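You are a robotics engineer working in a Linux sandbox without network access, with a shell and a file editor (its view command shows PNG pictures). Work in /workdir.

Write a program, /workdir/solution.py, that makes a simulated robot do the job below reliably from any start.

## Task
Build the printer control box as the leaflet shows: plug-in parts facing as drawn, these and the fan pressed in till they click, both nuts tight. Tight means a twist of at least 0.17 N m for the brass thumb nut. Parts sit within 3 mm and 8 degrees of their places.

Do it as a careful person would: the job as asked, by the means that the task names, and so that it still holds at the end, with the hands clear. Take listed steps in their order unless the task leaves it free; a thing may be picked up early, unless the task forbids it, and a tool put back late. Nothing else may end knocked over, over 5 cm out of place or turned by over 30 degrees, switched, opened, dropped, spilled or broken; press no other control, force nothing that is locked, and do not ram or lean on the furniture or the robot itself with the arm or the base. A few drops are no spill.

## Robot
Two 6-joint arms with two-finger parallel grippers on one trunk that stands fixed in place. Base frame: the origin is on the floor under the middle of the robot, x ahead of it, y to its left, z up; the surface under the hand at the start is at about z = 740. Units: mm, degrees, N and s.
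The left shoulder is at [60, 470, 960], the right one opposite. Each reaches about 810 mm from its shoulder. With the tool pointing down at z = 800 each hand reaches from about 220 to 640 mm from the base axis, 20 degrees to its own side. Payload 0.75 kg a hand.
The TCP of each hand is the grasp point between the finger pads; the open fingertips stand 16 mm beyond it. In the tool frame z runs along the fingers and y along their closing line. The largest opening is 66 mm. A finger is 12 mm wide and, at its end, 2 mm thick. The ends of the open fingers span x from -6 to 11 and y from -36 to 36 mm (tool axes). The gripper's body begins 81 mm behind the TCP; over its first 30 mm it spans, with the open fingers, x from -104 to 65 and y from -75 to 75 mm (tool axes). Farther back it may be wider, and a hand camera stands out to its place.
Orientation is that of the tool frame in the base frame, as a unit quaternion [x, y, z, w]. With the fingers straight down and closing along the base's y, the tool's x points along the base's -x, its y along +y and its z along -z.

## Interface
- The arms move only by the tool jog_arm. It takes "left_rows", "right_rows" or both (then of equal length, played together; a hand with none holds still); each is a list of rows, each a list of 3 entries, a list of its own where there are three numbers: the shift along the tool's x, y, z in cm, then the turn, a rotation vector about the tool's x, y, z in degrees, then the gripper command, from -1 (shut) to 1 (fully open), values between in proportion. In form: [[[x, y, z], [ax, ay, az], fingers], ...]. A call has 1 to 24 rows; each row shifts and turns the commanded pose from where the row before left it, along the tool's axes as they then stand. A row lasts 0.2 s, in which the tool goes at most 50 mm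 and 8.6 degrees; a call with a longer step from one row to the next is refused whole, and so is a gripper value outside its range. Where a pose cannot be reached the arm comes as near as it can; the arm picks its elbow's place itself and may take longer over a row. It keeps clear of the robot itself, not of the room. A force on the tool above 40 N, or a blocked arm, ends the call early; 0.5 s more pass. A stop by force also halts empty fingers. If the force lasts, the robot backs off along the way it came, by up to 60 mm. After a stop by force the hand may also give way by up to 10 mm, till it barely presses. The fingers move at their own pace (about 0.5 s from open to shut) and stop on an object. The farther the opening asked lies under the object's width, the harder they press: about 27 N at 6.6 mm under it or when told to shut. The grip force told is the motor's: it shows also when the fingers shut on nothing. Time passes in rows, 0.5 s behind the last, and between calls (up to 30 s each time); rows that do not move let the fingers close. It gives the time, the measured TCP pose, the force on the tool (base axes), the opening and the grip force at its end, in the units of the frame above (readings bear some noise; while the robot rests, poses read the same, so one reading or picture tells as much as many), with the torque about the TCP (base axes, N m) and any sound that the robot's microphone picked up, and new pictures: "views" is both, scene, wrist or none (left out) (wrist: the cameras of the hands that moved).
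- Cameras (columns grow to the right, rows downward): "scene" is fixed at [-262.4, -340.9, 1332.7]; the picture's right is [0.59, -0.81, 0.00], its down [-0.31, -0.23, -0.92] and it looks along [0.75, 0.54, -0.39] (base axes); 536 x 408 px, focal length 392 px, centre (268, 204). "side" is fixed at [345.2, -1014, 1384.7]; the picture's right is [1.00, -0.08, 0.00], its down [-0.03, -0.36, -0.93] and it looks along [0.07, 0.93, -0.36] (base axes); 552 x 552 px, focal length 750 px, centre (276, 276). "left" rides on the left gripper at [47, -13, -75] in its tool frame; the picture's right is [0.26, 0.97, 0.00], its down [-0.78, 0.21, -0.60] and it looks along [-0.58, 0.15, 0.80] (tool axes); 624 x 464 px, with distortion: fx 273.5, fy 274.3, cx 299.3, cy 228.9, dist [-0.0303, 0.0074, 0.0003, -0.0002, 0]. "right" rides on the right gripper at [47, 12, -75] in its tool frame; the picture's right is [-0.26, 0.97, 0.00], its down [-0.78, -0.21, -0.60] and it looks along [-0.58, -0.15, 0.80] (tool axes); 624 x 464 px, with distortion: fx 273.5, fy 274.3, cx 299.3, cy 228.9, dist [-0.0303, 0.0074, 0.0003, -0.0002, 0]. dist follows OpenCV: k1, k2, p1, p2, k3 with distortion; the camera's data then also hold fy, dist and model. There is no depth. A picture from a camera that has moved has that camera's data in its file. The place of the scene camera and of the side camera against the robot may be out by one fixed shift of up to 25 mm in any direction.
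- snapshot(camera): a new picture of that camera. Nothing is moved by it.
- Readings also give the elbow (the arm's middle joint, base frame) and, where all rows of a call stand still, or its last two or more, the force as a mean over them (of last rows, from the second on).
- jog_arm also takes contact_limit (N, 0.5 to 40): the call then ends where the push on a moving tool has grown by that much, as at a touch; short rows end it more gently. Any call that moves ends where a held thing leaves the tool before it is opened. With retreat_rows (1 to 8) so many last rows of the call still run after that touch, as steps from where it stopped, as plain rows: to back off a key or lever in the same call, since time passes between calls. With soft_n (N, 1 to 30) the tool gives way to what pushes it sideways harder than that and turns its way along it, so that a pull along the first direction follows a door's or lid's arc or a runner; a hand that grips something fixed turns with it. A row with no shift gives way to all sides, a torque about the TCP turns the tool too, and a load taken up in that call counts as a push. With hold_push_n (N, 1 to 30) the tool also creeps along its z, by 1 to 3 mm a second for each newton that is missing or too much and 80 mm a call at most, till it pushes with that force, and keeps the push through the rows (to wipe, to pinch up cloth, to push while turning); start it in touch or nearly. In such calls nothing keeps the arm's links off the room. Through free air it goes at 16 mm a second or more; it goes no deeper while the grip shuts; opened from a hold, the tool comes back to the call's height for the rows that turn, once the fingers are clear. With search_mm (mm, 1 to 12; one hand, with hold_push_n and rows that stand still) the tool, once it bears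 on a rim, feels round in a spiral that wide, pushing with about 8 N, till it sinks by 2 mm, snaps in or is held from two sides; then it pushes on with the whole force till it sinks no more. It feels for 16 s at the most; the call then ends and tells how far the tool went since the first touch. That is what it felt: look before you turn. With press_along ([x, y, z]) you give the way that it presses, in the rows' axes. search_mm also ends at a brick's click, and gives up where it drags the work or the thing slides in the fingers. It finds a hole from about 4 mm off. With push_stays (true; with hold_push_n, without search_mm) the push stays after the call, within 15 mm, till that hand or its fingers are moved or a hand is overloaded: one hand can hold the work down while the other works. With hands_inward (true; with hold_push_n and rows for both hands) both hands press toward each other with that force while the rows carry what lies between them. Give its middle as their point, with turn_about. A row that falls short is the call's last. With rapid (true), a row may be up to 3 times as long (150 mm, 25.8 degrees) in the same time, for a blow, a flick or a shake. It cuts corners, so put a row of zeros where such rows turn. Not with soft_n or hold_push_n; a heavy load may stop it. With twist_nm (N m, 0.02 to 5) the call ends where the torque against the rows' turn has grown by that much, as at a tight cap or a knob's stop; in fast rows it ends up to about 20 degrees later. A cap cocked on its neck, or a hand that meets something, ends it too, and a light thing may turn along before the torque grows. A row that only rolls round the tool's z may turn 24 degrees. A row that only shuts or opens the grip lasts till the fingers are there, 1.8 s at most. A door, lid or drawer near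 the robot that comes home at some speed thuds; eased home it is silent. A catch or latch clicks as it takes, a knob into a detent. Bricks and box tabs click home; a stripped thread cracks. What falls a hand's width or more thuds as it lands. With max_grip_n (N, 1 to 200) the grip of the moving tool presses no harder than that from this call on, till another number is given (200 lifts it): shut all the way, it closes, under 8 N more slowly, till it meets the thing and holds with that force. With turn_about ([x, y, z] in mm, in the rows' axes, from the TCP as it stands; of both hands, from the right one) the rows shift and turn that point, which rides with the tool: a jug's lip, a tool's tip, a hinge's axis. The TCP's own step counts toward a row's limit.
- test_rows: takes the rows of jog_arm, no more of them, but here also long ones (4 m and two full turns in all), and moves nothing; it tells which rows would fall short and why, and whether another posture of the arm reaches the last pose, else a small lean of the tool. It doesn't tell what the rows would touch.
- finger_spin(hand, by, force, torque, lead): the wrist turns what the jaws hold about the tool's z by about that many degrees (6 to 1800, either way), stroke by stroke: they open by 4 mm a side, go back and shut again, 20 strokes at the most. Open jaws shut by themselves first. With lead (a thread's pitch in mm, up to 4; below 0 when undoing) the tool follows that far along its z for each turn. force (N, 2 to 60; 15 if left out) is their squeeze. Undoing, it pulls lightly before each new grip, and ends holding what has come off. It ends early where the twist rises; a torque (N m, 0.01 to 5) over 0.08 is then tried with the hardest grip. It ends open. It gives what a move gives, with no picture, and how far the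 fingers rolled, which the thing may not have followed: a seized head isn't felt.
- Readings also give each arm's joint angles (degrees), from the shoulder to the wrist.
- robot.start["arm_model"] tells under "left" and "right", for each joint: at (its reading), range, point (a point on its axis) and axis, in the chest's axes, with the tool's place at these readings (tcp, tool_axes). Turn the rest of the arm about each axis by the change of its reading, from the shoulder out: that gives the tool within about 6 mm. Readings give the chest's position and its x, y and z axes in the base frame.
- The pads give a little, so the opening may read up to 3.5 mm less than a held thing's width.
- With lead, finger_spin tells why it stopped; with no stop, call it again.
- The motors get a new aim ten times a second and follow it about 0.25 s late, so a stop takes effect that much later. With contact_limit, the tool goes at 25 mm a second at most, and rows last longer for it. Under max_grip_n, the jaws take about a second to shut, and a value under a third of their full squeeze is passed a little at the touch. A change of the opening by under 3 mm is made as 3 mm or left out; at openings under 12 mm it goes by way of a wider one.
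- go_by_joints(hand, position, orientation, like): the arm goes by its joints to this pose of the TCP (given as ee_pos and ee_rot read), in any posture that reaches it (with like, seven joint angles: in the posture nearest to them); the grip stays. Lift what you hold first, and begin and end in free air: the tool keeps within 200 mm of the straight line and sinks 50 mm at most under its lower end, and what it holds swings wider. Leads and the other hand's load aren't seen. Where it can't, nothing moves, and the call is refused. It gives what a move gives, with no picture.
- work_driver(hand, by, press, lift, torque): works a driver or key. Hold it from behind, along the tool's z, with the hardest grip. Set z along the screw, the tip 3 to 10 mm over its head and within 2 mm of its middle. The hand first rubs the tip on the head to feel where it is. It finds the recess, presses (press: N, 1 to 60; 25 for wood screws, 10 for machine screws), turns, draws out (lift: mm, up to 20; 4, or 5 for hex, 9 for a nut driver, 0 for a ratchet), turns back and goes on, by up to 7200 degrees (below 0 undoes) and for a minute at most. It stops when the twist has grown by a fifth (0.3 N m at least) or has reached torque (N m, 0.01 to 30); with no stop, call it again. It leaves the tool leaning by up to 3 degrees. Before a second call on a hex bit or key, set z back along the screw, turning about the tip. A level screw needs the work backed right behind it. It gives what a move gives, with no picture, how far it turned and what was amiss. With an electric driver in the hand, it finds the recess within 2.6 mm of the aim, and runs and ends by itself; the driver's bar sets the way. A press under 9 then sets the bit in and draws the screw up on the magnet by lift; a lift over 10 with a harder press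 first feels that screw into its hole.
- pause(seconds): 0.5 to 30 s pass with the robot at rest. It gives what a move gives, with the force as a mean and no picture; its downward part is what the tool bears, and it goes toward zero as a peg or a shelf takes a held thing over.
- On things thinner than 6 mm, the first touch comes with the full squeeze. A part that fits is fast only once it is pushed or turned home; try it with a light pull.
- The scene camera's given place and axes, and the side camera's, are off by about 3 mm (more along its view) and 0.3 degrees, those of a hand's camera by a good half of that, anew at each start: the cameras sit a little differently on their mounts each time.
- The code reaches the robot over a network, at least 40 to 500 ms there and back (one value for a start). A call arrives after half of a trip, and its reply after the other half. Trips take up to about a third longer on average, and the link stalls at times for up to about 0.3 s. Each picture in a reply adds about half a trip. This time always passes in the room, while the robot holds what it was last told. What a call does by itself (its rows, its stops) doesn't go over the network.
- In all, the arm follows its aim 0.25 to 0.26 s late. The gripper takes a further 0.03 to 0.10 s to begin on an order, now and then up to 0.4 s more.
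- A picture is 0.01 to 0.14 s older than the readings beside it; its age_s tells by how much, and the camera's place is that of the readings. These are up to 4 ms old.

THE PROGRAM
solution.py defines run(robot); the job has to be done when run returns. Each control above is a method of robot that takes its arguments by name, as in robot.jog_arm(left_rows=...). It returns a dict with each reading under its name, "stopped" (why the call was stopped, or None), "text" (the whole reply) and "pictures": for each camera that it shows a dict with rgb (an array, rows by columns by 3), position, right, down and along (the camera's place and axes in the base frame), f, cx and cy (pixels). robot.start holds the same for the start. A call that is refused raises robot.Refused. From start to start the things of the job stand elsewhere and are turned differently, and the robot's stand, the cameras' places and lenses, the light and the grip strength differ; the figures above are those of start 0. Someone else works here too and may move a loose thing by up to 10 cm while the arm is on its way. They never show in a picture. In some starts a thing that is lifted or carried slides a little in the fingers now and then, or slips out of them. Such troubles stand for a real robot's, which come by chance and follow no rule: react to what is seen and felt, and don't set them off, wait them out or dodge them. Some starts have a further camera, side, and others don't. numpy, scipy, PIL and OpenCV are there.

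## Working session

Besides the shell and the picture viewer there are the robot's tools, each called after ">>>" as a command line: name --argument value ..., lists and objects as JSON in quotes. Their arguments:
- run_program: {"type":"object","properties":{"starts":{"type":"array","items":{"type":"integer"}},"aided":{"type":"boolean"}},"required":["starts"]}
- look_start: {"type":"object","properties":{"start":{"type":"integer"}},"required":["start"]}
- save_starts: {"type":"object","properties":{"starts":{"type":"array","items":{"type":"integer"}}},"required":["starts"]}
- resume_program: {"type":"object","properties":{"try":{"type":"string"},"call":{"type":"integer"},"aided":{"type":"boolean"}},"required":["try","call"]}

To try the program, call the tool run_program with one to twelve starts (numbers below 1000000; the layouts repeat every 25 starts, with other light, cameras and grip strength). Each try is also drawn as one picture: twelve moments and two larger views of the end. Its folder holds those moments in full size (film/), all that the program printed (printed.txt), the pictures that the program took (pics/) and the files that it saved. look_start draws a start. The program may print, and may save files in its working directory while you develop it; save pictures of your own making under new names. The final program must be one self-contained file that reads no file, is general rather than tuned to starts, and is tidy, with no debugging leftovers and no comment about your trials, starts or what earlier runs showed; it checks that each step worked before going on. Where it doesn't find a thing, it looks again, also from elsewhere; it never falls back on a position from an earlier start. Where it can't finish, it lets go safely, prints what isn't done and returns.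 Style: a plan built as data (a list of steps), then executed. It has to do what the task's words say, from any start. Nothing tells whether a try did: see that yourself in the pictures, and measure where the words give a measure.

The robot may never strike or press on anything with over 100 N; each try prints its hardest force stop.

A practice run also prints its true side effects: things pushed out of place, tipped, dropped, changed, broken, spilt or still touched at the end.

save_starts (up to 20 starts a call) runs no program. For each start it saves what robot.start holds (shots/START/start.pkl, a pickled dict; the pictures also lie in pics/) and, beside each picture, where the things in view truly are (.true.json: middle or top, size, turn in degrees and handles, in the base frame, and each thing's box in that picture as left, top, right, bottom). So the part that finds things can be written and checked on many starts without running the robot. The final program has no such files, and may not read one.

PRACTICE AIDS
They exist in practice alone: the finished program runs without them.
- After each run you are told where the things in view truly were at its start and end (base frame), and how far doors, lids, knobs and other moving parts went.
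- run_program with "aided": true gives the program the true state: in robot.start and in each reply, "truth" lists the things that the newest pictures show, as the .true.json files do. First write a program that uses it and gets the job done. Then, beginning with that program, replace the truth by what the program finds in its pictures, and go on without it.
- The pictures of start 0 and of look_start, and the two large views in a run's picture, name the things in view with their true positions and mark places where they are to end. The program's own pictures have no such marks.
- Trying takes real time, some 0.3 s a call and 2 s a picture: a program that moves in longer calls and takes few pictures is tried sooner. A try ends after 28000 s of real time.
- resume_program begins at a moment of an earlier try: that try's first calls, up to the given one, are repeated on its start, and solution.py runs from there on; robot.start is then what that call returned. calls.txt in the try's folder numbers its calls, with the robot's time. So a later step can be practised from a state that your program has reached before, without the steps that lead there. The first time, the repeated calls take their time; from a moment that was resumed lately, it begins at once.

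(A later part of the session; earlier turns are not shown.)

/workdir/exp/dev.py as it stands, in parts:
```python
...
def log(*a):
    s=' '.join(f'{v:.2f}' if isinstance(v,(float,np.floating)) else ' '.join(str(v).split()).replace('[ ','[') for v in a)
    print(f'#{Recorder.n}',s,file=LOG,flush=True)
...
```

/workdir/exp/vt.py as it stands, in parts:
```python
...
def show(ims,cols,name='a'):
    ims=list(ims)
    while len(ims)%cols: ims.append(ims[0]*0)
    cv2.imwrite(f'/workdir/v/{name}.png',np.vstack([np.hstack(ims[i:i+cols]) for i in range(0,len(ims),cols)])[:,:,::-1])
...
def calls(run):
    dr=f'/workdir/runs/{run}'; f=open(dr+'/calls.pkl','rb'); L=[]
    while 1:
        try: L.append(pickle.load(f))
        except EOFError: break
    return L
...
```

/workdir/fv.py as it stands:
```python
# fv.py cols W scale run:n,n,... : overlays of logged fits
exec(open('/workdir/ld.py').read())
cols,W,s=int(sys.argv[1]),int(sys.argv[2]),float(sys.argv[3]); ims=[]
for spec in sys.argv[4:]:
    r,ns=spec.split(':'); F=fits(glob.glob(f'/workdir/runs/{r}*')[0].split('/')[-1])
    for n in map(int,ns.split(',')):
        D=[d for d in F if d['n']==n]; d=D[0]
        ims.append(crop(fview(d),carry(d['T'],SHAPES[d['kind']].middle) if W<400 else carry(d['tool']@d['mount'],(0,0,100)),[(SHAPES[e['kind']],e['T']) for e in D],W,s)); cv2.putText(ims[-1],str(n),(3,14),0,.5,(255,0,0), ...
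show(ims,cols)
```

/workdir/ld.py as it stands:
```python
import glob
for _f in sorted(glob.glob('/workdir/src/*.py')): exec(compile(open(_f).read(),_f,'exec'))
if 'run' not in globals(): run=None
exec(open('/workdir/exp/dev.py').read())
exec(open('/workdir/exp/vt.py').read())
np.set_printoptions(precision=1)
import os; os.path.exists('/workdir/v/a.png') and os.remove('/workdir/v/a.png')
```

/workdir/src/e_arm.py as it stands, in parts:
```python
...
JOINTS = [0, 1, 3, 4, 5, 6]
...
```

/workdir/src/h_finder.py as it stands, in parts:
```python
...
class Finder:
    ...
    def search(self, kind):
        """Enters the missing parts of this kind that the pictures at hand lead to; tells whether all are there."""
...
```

```bash
cd /workdir
cat > sm.py <<'E'
import sys,glob,re
for run in sys.argv[1:]:
  for d in sorted(glob.glob(f'/workdir/runs/{run}')):
    print('\n##',d.split('/')[-1],end=''); cur=[]; head=''
    def flush():
        s=' '.join(cur)
        if re.search('[A-Z]{3}|thud|crack|xx',s): print('\n'+head,s,end='')
    for l in open(d+'/log.txt'):
        w=l.split(); n=w[0]
        if w[1]=='==': flush(); head=f'{n} s{w[3]} '+' '.join(w[6:8]); cur=[]
        elif w[1]=='way': cur.append('w'+str(l.count("('")))
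        elif w[1]=='entered': cur.append('x' if float(re.search(r'\] (\S+) left',l)[1])<(1.8 if 'board' not in l and 'hood' not in l else 5) else 'ok')
        elif w[1]=='TROUBLE': cur.append(f'{n}TRB:'+' '.join(w[2:]).replace('the ','')+';')
        elif 'heard' in l: cur.append(re.search("heard: ([^']*)",l)[1]+('' if 'snap' in l else n))
        elif 'STOPPED' in l and 'torque grew' not in l: cur.append(n+'STOP:'+('force' if 'force' in l else l.split(':',1)[-1][:40].strip()))
        elif 'REFUSED' in l or 'Error' in l: cur.append('ERR'+l[-150:])
        if cur[-2:]==['x','x'] or len(cur)>1 and cur[-1]=='x' and cur[-2].startswith('xx'): cur[-2:]=[cur[-2]+'x']
    flush()
print()
E
cat > lg.sh <<'E'
#!/bin/bash
# lg.sh RUN from to [exclude regex]
awk -v a=$2 -v b=$3 '{n=substr($1,2)+0} n>=a&&n<=b' /workdir/runs/$1/log.txt | grep -Ev "${4:- sink | reach | pressed }" | sed 's/\[-\?0\. -\?0\. -\?0\. -\?0\. -\?0\. -\?0\. *\]/=/' | cut -c1-${5:-190}
E
chmod +x lg.sh; python3 sm.py '020_*'
```

```text
## 020_start0
#191 s1 case within #191TRB:no hand can get a grip on case; #195TRB:no hand can get a grip on case; #199TRB:no hand can get a grip on case; #203TRB:no hand can get a grip on case; #207TRB:no hand can get a grip on case;
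## 020_start1
#648 s7 radio into w1 #698TRB:no hand could get a grip on radio; #720TRB:no hand could get a grip on radio; w1 ok snap
#871 s9 blue fuse w1 ERR#891 REFUSED go_by_joints it found no way there; nothing moved
 ERR#892 REFUSED go_by_joints it found no way there; nothing moved
 ERR#893 REFUSED go_by_joints it found no way there; nothing moved
 ERR#894 REFUSED go_by_joints it found no way there; nothing moved
 ERR#898 REFUSED go_by_joints it found no way there; nothing moved
 ERR#899 REFUSED go_by_joints it found no way there; nothing moved
 ERR#900 REFUSED go_by_joints it found no way there; nothing moved
 ERR#902 REFUSED go_by_joints it found no way there; nothing moved
 ERR#904 REFUSED go_by_joints it found no way there; nothing moved
 ERR#905 REFUSED go_by_joints it found no way there; nothing moved
 ERR#906 REFUSED go_by_joints it found no way there; nothing moved
 ERR#907 REFUSED go_by_joints it found no way there; nothing moved
 ERR#908 REFUSED go_by_joints it found no way there; nothing moved
 ERR#910 REFUSED go_by_joints it found no way there; nothing moved
 ERR#911 REFUSED go_by_joints it found no way there; nothing moved
 ERR#912 REFUSED go_by_joints it found no way there; nothing moved
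 ERR#914 REFUSED go_by_joints it found no way there; nothing moved
 x ERR#919 REFUSED go_by_joints it found no way there; nothing moved
 ERR#920 REFUSED go_by_joints it found no way there; nothing moved
 ERR#921 REFUSED go_by_joints it found no way there; nothing moved
 ERR#923 REFUSED go_by_joints it found no way there; nothing moved
 ERR#924 REFUSED go_by_joints it found no way there; nothing moved
 ERR#925 REFUSED go_by_joints it found no way there; nothing moved
 ERR#933 REFUSED go_by_joints it found no way there; nothing moved
 ERR#934 REFUSED go_by_joints it found no way there; nothing moved
 ERR#935 REFUSED go_by_joints it found no way there; nothing moved
 ERR#936 REFUSED go_by_joints it found no way there; nothing moved
 ERR#938 REFUSED go_by_joints it found no way there; nothing moved
 x ERR#945 REFUSED go_by_joints it found no way there; nothing moved
 ERR#947 REFUSED go_by_joints it found no way there; nothing moved
 ERR#948 REFUSED go_by_joints it found no way there; nothing moved
 ERR#949 REFUSED go_by_joints it found no way there; nothing moved
 ERR#952 REFUSED go_by_joints it found no way there; nothing moved
 ERR#953 REFUSED go_by_joints it found no way there; nothing moved
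 ERR#954 REFUSED go_by_joints it found no way there; nothing moved
 ERR#955 REFUSED go_by_joints it found no way there; nothing moved
 ERR#956 REFUSED go_by_joints it found no way there; nothing moved
 ERR#957 REFUSED go_by_joints it found no way there; nothing moved
 ERR#958 REFUSED go_by_joints it found no way there; nothing moved
 ERR#959 REFUSED go_by_joints it found no way there; nothing moved
 ERR#960 REFUSED go_by_joints it found no way there; nothing moved
 ERR#961 REFUSED go_by_joints it found no way there; nothing moved
 ERR#962 REFUSED go_by_joints it found no way there; nothing moved
 ERR#963 REFUSED go_by_joints it found no way there; nothing moved
 ERR#964 REFUSED go_by_joints it found no way there; nothing moved
 ERR#965 REFUSED go_by_joints it found no way there; nothing moved
 ERR#966 REFUSED go_by_joints it found no way there; nothing moved
 ERR#967 REFUSED go_by_joints it found no way there; nothing moved
 ERR#968 REFUSED go_by_joints it found no way there; nothing moved
 ERR#969 REFUSED go_by_joints it found no way there; nothing moved
 ok
## 020_start3
#580 s6 driver into w3 w2 w1 x ok #737STOP:force
#745 s7 radio into w1 xxxxx #829TRB:case was not where it had been; w1 xx ok #1053TRB:radio was not on its seat; w3 #1074TRB:radio was not gripped; w3 #1097TRB:radio was not gripped; w3 #1118TRB:radio was not gripped;
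#1119 s8 red fuse w2 #1170TRB:no hand could get a grip on red fuse; w1 x ok
#1262 s9 blue fuse w2 w1 #1331TRB:blue fuse left fingers; w1 #1369TRB:blue fuse left fingers; w1 #1406TRB:blue fuse left fingers; w1 x #1448TRB:case was not where it had been; w2 w1 xx #1555STOP:force #1555TRB:left arm was stopped on its way;
#1660 s11 orange plug w3 w2 w1 #1778TRB:orange plug was not gripped; w1 #1813TRB:orange plug was not where it had been; w3 w2 w1 ok snap
#1998 s13 nut on w2 #2015TRB:nut was not where it had been; w2 w1 ok
#2426 s17 fan into w1 #2443TRB:fan was not where it had been; w1 ok snap
## 020_start6
#695 s8 red fuse w1 xx ok snap
#923 s10 green plug w2 w1 x #995TRB:case was not where it had been; snap thud, thud#1018 #1127TRB:main board was not found again; #1140TRB:main board was not found again; #1153TRB:main board was not found again; #1166TRB:main board was not found again;
#1167 s11 orange plug w3 w2 w1 #1259TRB:case was not where it had been; #1292TRB:main board was not found again; #1305TRB:main board was not found again; #1318TRB:main board was not found again; #1331TRB:main board was not found again;
#1332 s12 hood on w1 #1335TRB:case was not where it had been; #1348TRB:main board was not found again; #1361TRB:main board was not found again; #1374TRB:main board was not found again; #1387TRB:main board was not found again;
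```

```bash
cd /workdir && sed -i "s/elif 'REFUSED' in l or 'Error' in l: cur.append('ERR'+l\[-150:\])/elif 'REFUSED' in l: cur+=['REF']*('REF' not in cur)\n        elif 'Error' in l: cur.append('ERR'+l[-150:])/" sm.py; ./lg.sh 020_start6 965 1022 "reach"; ./lg.sh 020_start1 871 872; python3 - <<'E'
exec(open('/workdir/ld.py').read())
C=calls('020_start1'); print(C[891][2]['left_joint angles'],C[891][2]['left_ee_pos'])
C=calls('020_start6')
for n in range(993,1020):
    r=C[n][2]; h='right'
    if C[n][0] not in('pause','snapshot'): print(n,C[n][0][:3],list(C[n][1])[0],r[h+'_ee_pos'],r[h+'_opening'],r[h+'_wrist_force'][2])
E
```

```text
#965 see green plug 0.76 0.83 [0. 0.3 -0.4 -0.1 -1.1 -0.8]
#968 grip 12 10.80
#973 in hand 0.73 0.81 0.68 0.80 [0.6 0. -1.1 0.1 -0.2 -1.1] 10.80
#977 in hand 0.25 0.51 0.51 0.58 [-0.2 -0.5 2.6 1.4 -0.6 -0.5] 10.80
#977 box main board 0.68 0.82 [0.3 1.1 0.9 0.1 0.2 0.1]
#980 in hand 0.49 0.51 0.46 0.50 = 10.80
#980 box main board 0.67 0.80 [0. 0.2 -0.2 -0. 0. -0. ]
#985 sink 6.00 [-0.5 -0.6 6.8] 3.60
#986 sink 4.50 [-0.5 -0.6 5.6] 7.70
#987 sink 3.00 [-0.4 -0.6 5.3] 8.10
#988 sink 1.50 [-0.5 -0.6 4.6] 10.70
#989 sink 0.00 [-0.5 -0.6 4.3] 11.50
#991 entered green plug [0. 0.] 1.70 left [-0.4 -0.7 4.1] true [0.1 1. 4.9] yaw-1 tilt2 case[398, 110]-90
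#995 in hand 0.47 0.47 0.56 0.47 = 10.80
#995 box main board 0.32 0.71 [0.3 -2.2 -0.3 -0. 0. -0.3]
#995 TROUBLE the case was not where it had been
#997 in hand 0.51 0.48 0.53 0.49 = 10.80
#1001 in hand 0.60 0.81 0.58 0.81 = 10.80
#1010 !! ['heard: snap']
#1010 sink 2.00 [2.3 -4.4 13.1] 20.30
#1012 sink 0.80 [2.3 -4.6 13.1] 16.10
#1018 !! ['heard: thud, thud']
#1019 see green plug 0.05 0.00 [-0.3 -0. -0.3 0.5 -1.9 -0.3]
#871 box main board 0.60 0.92 [-0. -0.3 -0.1 -0.2 -0. -0. ]
#871 confirm red fuse 0.52 0.79 [-0.3 -0.7 -5.2 0.1 2.5 1.8] true [-4.2 14.6 -0.1] yaw70 tilt86 case[351, 61]-89
#871 == STEP 9 plug the blue fuse into socket 15A
#871 way blue fuse 87 7.35 [('left', 19, 52, 35, [320, 80, 753], 0)] 13
[62.9, 57.0, 0.0, 52.7, -16.4, 99.5, -29.1] [324.4, 75.4, 805.0]
993 go_ hand [289.0, -448.4, 960.3] 32.9 -0.8
998 jog left_rows [289.0, -448.4, 960.5] 32.9 -0.9
999 jog left_rows [289.0, -448.4, 960.6] 32.9 -0.3
1002 go_ hand [288.9, -448.5, 960.5] 32.9 0.2
1003 go_ hand [288.8, -448.6, 960.4] 32.9 0.0
1004 go_ hand [288.8, -448.6, 960.4] 32.9 0.4
1005 go_ hand [288.7, -448.6, 960.4] 32.9 0.5
1006 go_ hand [288.7, -448.7, 960.4] 32.9 0.0
1007 go_ hand [288.6, -448.7, 960.4] 32.9 -0.4
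1008 go_ hand [288.6, -448.7, 960.4] 32.9 -0.2
1009 go_ hand [288.6, -448.7, 960.4] 32.9 -0.1
1010 go_ hand [288.6, -448.7, 960.4] 32.9 -0.7
1011 go_ hand [288.6, -448.8, 960.4] 32.9 -0.7
1012 go_ hand [288.5, -448.8, 960.4] 32.9 0.0
1013 go_ hand [288.5, -448.8, 960.4] 32.9 -0.5
1014 jog left_rows [288.5, -448.8, 960.4] 32.9 -1.0
1015 go_ hand [288.5, -448.8, 960.4] 32.9 -1.5
1016 go_ hand [288.5, -448.8, 960.4] 32.9 -0.4
1017 go_ hand [288.5, -448.8, 960.4] 32.9 -0.4
```

```bash
cd /workdir && cat >> exp/vt.py <<'E'
def track(run,a,b,h):
    C=calls(run)
    for n in range(a,b+1):
        r=C[n][2]
        if C[n][0] not in('pause','snapshot'): print(n,C[n][0][0],*np.round(r[h+'_ee_pos']).astype(int),'q',*np.round(r[h+'_joint angles']).astype(int)[JOINTS],'o',int(r[h+'_opening']),'F',*np.round(r[h+'_wrist_force']).astype(int))
def raw(run,ns,cols=3,s=.6):
    show([cv2.putText(cv2.resize(cv2.imread(glob.glob(f'/workdir/runs/{run}/pics/{n:03d}_*.png')[0])[:,:,::-1],None,fx=s,fy=s,interpolation=cv2.INTER_AREA),str(n),(3,14),0,.5,(255,0,0),2) for n in ns],cols)
E
grep " way green" runs/020_start6/log.txt | cut -c1-200; python3 - <<'E'
exec(open('/workdir/ld.py').read())
track('020_start6',998,1017,'left')
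raw('020_start6',[961,973,995,1001,1019,1024])
E
```

```text
#923 way green plug 92 4.36 [('right', 21, 47, 45, [363, -16, 740], 0), ('left', 12, 4, 4, [362, 103, 753], 0)] 19
#956 way green plug 2 0.06 [('left', 12, 6, 4, [362, 103, 753], 0)] 2
998 j 366 -2 854 q 55 47 56 5 74 127 o 10 F -7 10 0
999 j 367 -12 787 q 55 53 58 7 65 142 o 10 F 3 -4 9
1002 g 368 -14 785 q 55 53 58 7 64 142 o 10 F -6 10 13
1003 g 368 -15 785 q 55 53 58 7 64 142 o 10 F -6 11 9
1004 g 369 -17 784 q 56 53 58 7 63 142 o 10 F 1 -3 15
1005 g 368 -16 784 q 56 53 58 7 63 142 o 10 F -6 7 8
1006 g 368 -16 784 q 55 53 58 7 63 141 o 10 F -1 -2 13
1007 g 367 -14 784 q 55 53 58 7 64 141 o 10 F -5 5 9
1008 g 367 -15 784 q 55 53 58 7 64 141 o 10 F 3 -5 16
1009 g 367 -14 783 q 56 53 58 7 64 141 o 10 F -6 8 11
1010 g 368 -16 782 q 56 54 58 7 63 141 o 10 F 3 -4 20
1011 g 368 -16 783 q 56 54 58 7 63 141 o 10 F -4 4 10
1012 g 368 -16 782 q 56 54 58 7 63 141 o 10 F -4 4 16
1013 g 368 -16 783 q 56 54 58 7 63 141 o 10 F -3 6 0
1014 j 368 -16 783 q 56 54 58 7 63 141 o 23 F -2 2 0
1015 g 367 -15 783 q 56 54 58 7 64 141 o 23 F -1 2 -4
1016 g 368 -16 794 q 56 53 57 7 64 141 o 23 F 4 -7 -4
1017 g 370 -16 817 q 55 51 57 7 67 142 o 23 F 0 1 -4Traceback (most recent call last):
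  File "<stdin>", line 3, in <module>
  File "<string>", line 199, in raw
IndexError: list index out of range
```

View /workdir/v/a.png

```text
The path /workdir/v/a.png does not exist. Please provide a valid path.
```

```bash
cd /workdir && mkdir -p v; ls runs/020_start6/pics | wc -l; ls runs/020_start6/pics | tail -4; ls runs/020_start6/film; df -h /workdir | tail -1; du -sh runs; export OMP_NUM_THREADS=1 OPENBLAS_NUM_THREADS=1; python3 fv.py 3 460 0.9 020_start6:961,973,995,1001,1019 020_start1:871
```

```text
546
988_right.json
988_right.png
992_right.json
992_right.png
00_0s.png
01_48s.png
02_105s.png
03_207s.png
04_327s.png
05_511s.png
06_736s.png
07_906s.png
08_1115s.png
09_1449s.png
10_1781s.png
11_2114s.png
/dev/vda        252G  3.5G   78G   5% /
2.0G	runsTraceback (most recent call last):
  File "/workdir/fv.py", line 7, in <module>
    D=[d for d in F if d['n']==n]; d=D[0]
                                     ~^^^
IndexError: list index out of range
```

View /workdir/v/a.png

```text
The path /workdir/v/a.png does not exist. Please provide a valid path.
```

```bash
cd /workdir && sed -i "s/        D=\[d for d in F if d\['n'\]==n\]; d=D\[0\]/        n=min((d['n'] for d in F),key=lambda m:abs(m-n)); D=[d for d in F if d['n']==n]; d=D[0]/" fv.py; export OMP_NUM_THREADS=1 OPENBLAS_NUM_THREADS=1; python3 fv.py 3 460 0.9 020_start6:961,973,995,1001,1019 020_start1:871; ls runs/020_start6/pics | grep png | sort -n | tail -3; ls runs/020_start6/pics | grep png | sort -n | head -3; grep -c . runs/020_start6/calls.txt
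```

```text
1450_left.png
1453_left.png
1456_left.png
000_left.png
000_right.png
000_scene.png
1388
```

View /workdir/v/a.png

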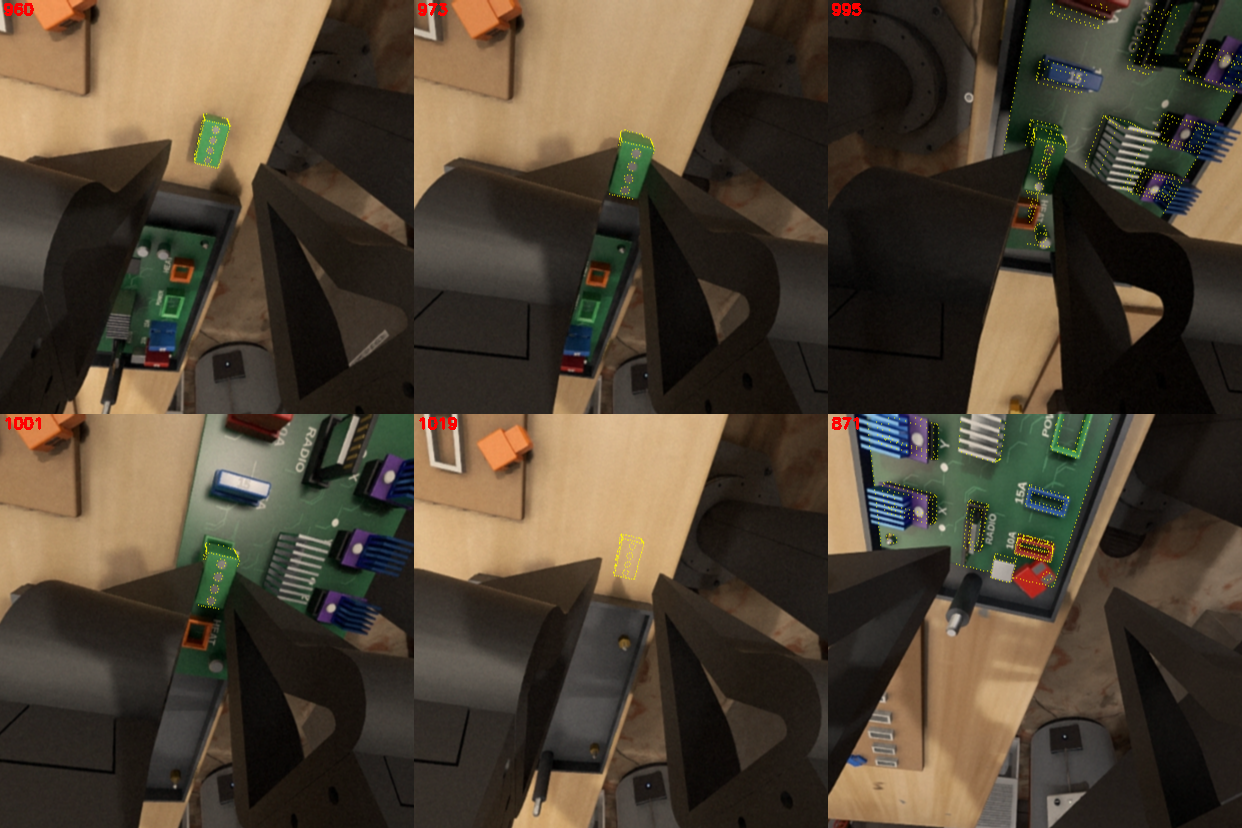

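```bash
cd /workdir
./lg.sh 020_start1 826 869 "reach|REFU| box " 120; grep " way red" runs/020_start1/log.txt; echo; grep -h " entered\|snap" runs/020_start[136]/log.txt | sed -E 's/left \[[^]]*\]//; s/case\[.*//; s/entered //; s/ true//; s/.*snap.*/S/; s/\[0. 0.\]//' | grep -v "nut\|hood\|board" | tr '\n' ' ' | sed 's/#/\n/g' | cut -c1-80
```

```text
#826 sink 4.50 [-0.6 0.6 4. ] 10.50
#827 sink 3.00 [-0.5 0.5 3.9] 8.30
#828 sink 1.50 [-0.5 0.4 3.9] 9.70
#829 sink 0.00 [-0.4 0.5 3.9] 13.70
#831 entered red fuse [0. 0.] 2.09 left [-0.3 0.6 4. ] true [-1.2 -0.4 7.9] yaw179 tilt9 case[351, 61]-89
#832 pressed 6 [-0.4 0.5 3.9 0.3 -0.2 -0. ] [-1.0, 1.4, 15.3] False
#833 pressed 10 [-0.4 0.6 3.9 0.3 -0.2 0.1] [-1.1, -0.1, 18.8] False
#834 pressed 14 [-0.3 0.6 3.9 0.3 -0.2 0.1] [-4.4, 7.1, 22.3] False
#835 pressed 18 [-0.2 0.5 3.7 0.2 -0.3 0.1] [-3.0, 4.8, 25.0] False
#836 pressed 22 [-0.4 3.6 -2.4 1. 0.1 0.3] [-3.5, 10.2, 22.3] False
#837 pressed 26 [0.3 4.5 -4.4 1.2 0.2 0.3] [-5.2, 9.7, 32.5] False
#846 confirm red fuse 0.57 0.65 [-0.1 -0.1 -1.7 4. -1.4 0.5] true [-4.2 10.6 -0.1] yaw40 tilt102 case[351, 61]-89
#856 sink 6.00 [-1.4 0.6 5.4] 2.80
#857 sink 4.50 [0.2 -0.8 4.3] 1.20
#858 sink 3.00 [-1. 1.6 1.5] 0.70
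#859 sink 1.50 [-0. -1.5 1.3] 1.20
#860 sink 0.00 [-0.4 0. -0.2] -4.30
#861 sink -1.50 [-0.7 0.6 -1.9] 3.00
#862 sink -3.00 [-1.1 0.8 -3.8] 3.10
#863 pressed 6 [-1. 1.4 -8.5 0.3 0.2 -0.1] [3.0, -2.8, 6.5] False
#648 way red fuse 91 2.62 [('left', 19, 2, 0, [486, 224, 750], 90)] 136
#764 way red fuse 88 6.72 [('left', 19, 1, 0, [484, 214, 750], 90), ('left', 19, 54, 35, [319, 105, 753], 0)] 38
#794 way red fuse 88 4.15 [('left', 19, 53, 35, [319, 105, 753], 0)] 5


321 driver  6.16  [-0.3 -0.6 1.9] yaw0 tilt1  S 
409 driver  4.46  [0.2 -0.6 1.9] yaw-1 tilt2  S 
484 driver  5.13  [-0.2 -0.6 1.9] yaw-1 tilt1  S 
605 driver  5.69  [0.3 -0.6 1.9] yaw0 tilt1  S 
755 radio  2.62  [0.4 0. 4.4] yaw0 tilt1  S 
831 red fuse  2.09  [-1.2 -0.4 7.9] yaw179 tilt9  
917 blue fuse  -1.11  [0.4 7.6 10.9] yaw177 tilt8  
941 blue fuse [1. 0.] 1.76  [0.4 3.6 7.9] yaw179 tilt4  
972 blue fuse [-1. 0.] 12.49  [-8.4 15.4 0.9] yaw-179 tilt13  
1045 green plug  2.77  [0.2 0.4 4.9] yaw2 tilt2  S 
1125 orange plug  2.33  [-0.2 -0.6 4.9] yaw0 tilt2  S 
1635 fan  5.58  [-1. -1. 3.] yaw-89 tilt0  S 
331 driver  5.46  [0. 0. 2.9] yaw0 tilt0  S 
428 driver  2.91  [1. 0. 5.9] yaw0 tilt1  S 
569 driver  5.87  [-0. 0. 1.9] yaw0 tilt0  S 
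687 driver  1.45  [0. -1. 5.9] yaw0 tilt1  
703 driver [1. 0.] 3.92  [0. -1. 1.9] yaw0 tilt5  
775 radio  -1.40  [0.6 0. 5.4] yaw1 tilt1  
787 radio [1. 0.] -1.02  [0.6 0. 5.4] yaw1 tilt1  
800 radio [-1. 0.] -1.69  [-1.4 0. 6.4] yaw1 tilt1  
812 radio [0. 0.9] -0.15  [0.4 0. 4.4] yaw0 tilt1  
825 radio [0. -0.9] 1.35  [0.2 0. 4.4] yaw0 tilt1  
905 radio  -0.53  [-0.8 0. 5.4] yaw0 tilt1  
916 radio [1. 0.] -3.45  [-2. 0.1 8.4] yaw-1 tilt9  
928 radio [-1. 0.] 3.64  [-5. 0.1 1.4] yaw-1 tilt9  
1211 red fuse  1.74  [0.5 -2.3 7.9] yaw-180 tilt9  
1225 red fuse [1. 0.] 1.99  [0.5 -1.3 7.9] yaw-180 tilt9  
1444 blue fuse  1.74  [0.2 -0.3 6.9] yaw-180 tilt2  
1537 blue fuse  -1.57  [2.2 -2.3 10.9] yaw-180 tilt7  
1549 blue fuse [1. 0.] -1.31  [1.2 -3.3 9.9] yaw-180 tilt7  
1648 green plug  2.32  [0.9 0.6 4.9] yaw0 tilt2  S 
1933 orange plug  3.07  [0.3 1.6 6.9] yaw0 tilt1  S 
2483 fan  4.21  [1. 1. 4.] yaw90 tilt0  S 
294 driver  4.99  [-0.3 -0.6 1.9] yaw-1 tilt5  S 
369 driver  4.30  [0.2 -0.6 1.9] yaw0 tilt1  S 
478 driver  5.02  [0. 0. 1.9] yaw0 tilt1  S 
597 driver  3.10  [0. 0. 1.9] yaw1 tilt2  S 
671 radio  -0.22  [0.6 0. 4.4] yaw1 tilt1  
686 radio [1. 0.] 2.52  [-0.4 1. 2.4] yaw1 tilt1  S 
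726 red fuse  -0.01  [0. 0. 5.9] yaw-180 tilt3  
738 red fuse [1. 0.] 1.79  [-1. 0. 4.9] yaw-180 tilt2  
754 red fuse [-1. 0.] 2.04  [0. 0. 4.9] yaw-180 tilt1  S 
866 blue fuse  1.73  [0. -1. 5.9] yaw-179 tilt6  
881 blue fuse [1. 0.] 1.86  [0. -1. 5.9] yaw-178 tilt6  S 
991 green plug  1.70  [0.1 1. 4.9] yaw-1 tilt2  S 
```

```bash
cd /workdir; ls; wc src/*.py
```

```text
__pycache__
bigfits.pkl
cfg.txt
colours.pkl
crop.py
crops.py
exp
fv.py
joint.pkl
ld.py
lg.sh
lst.py
mk.sh
mont.py
off008.pkl
pics
runs
shots
sm.py
solution.py
src
start0
sub.py
truth0.pkl
v
   131    567   4389 src/a_geom.py
   314   1984  17081 src/b_vision.py
   106    743   4931 src/c_models.py
    65    378   3413 src/d_camera.py
   139    825   7147 src/e_arm.py
    81    344   2837 src/f_bench.py
   132    802   6576 src/g_hand.py
   413   2724  23587 src/h_finder.py
   198   1617  11767 src/i_planner.py
   350   1979  17484 src/j_builder.py
    54    273   2331 src/k_plan.py
  1983  12236 101543 total
```

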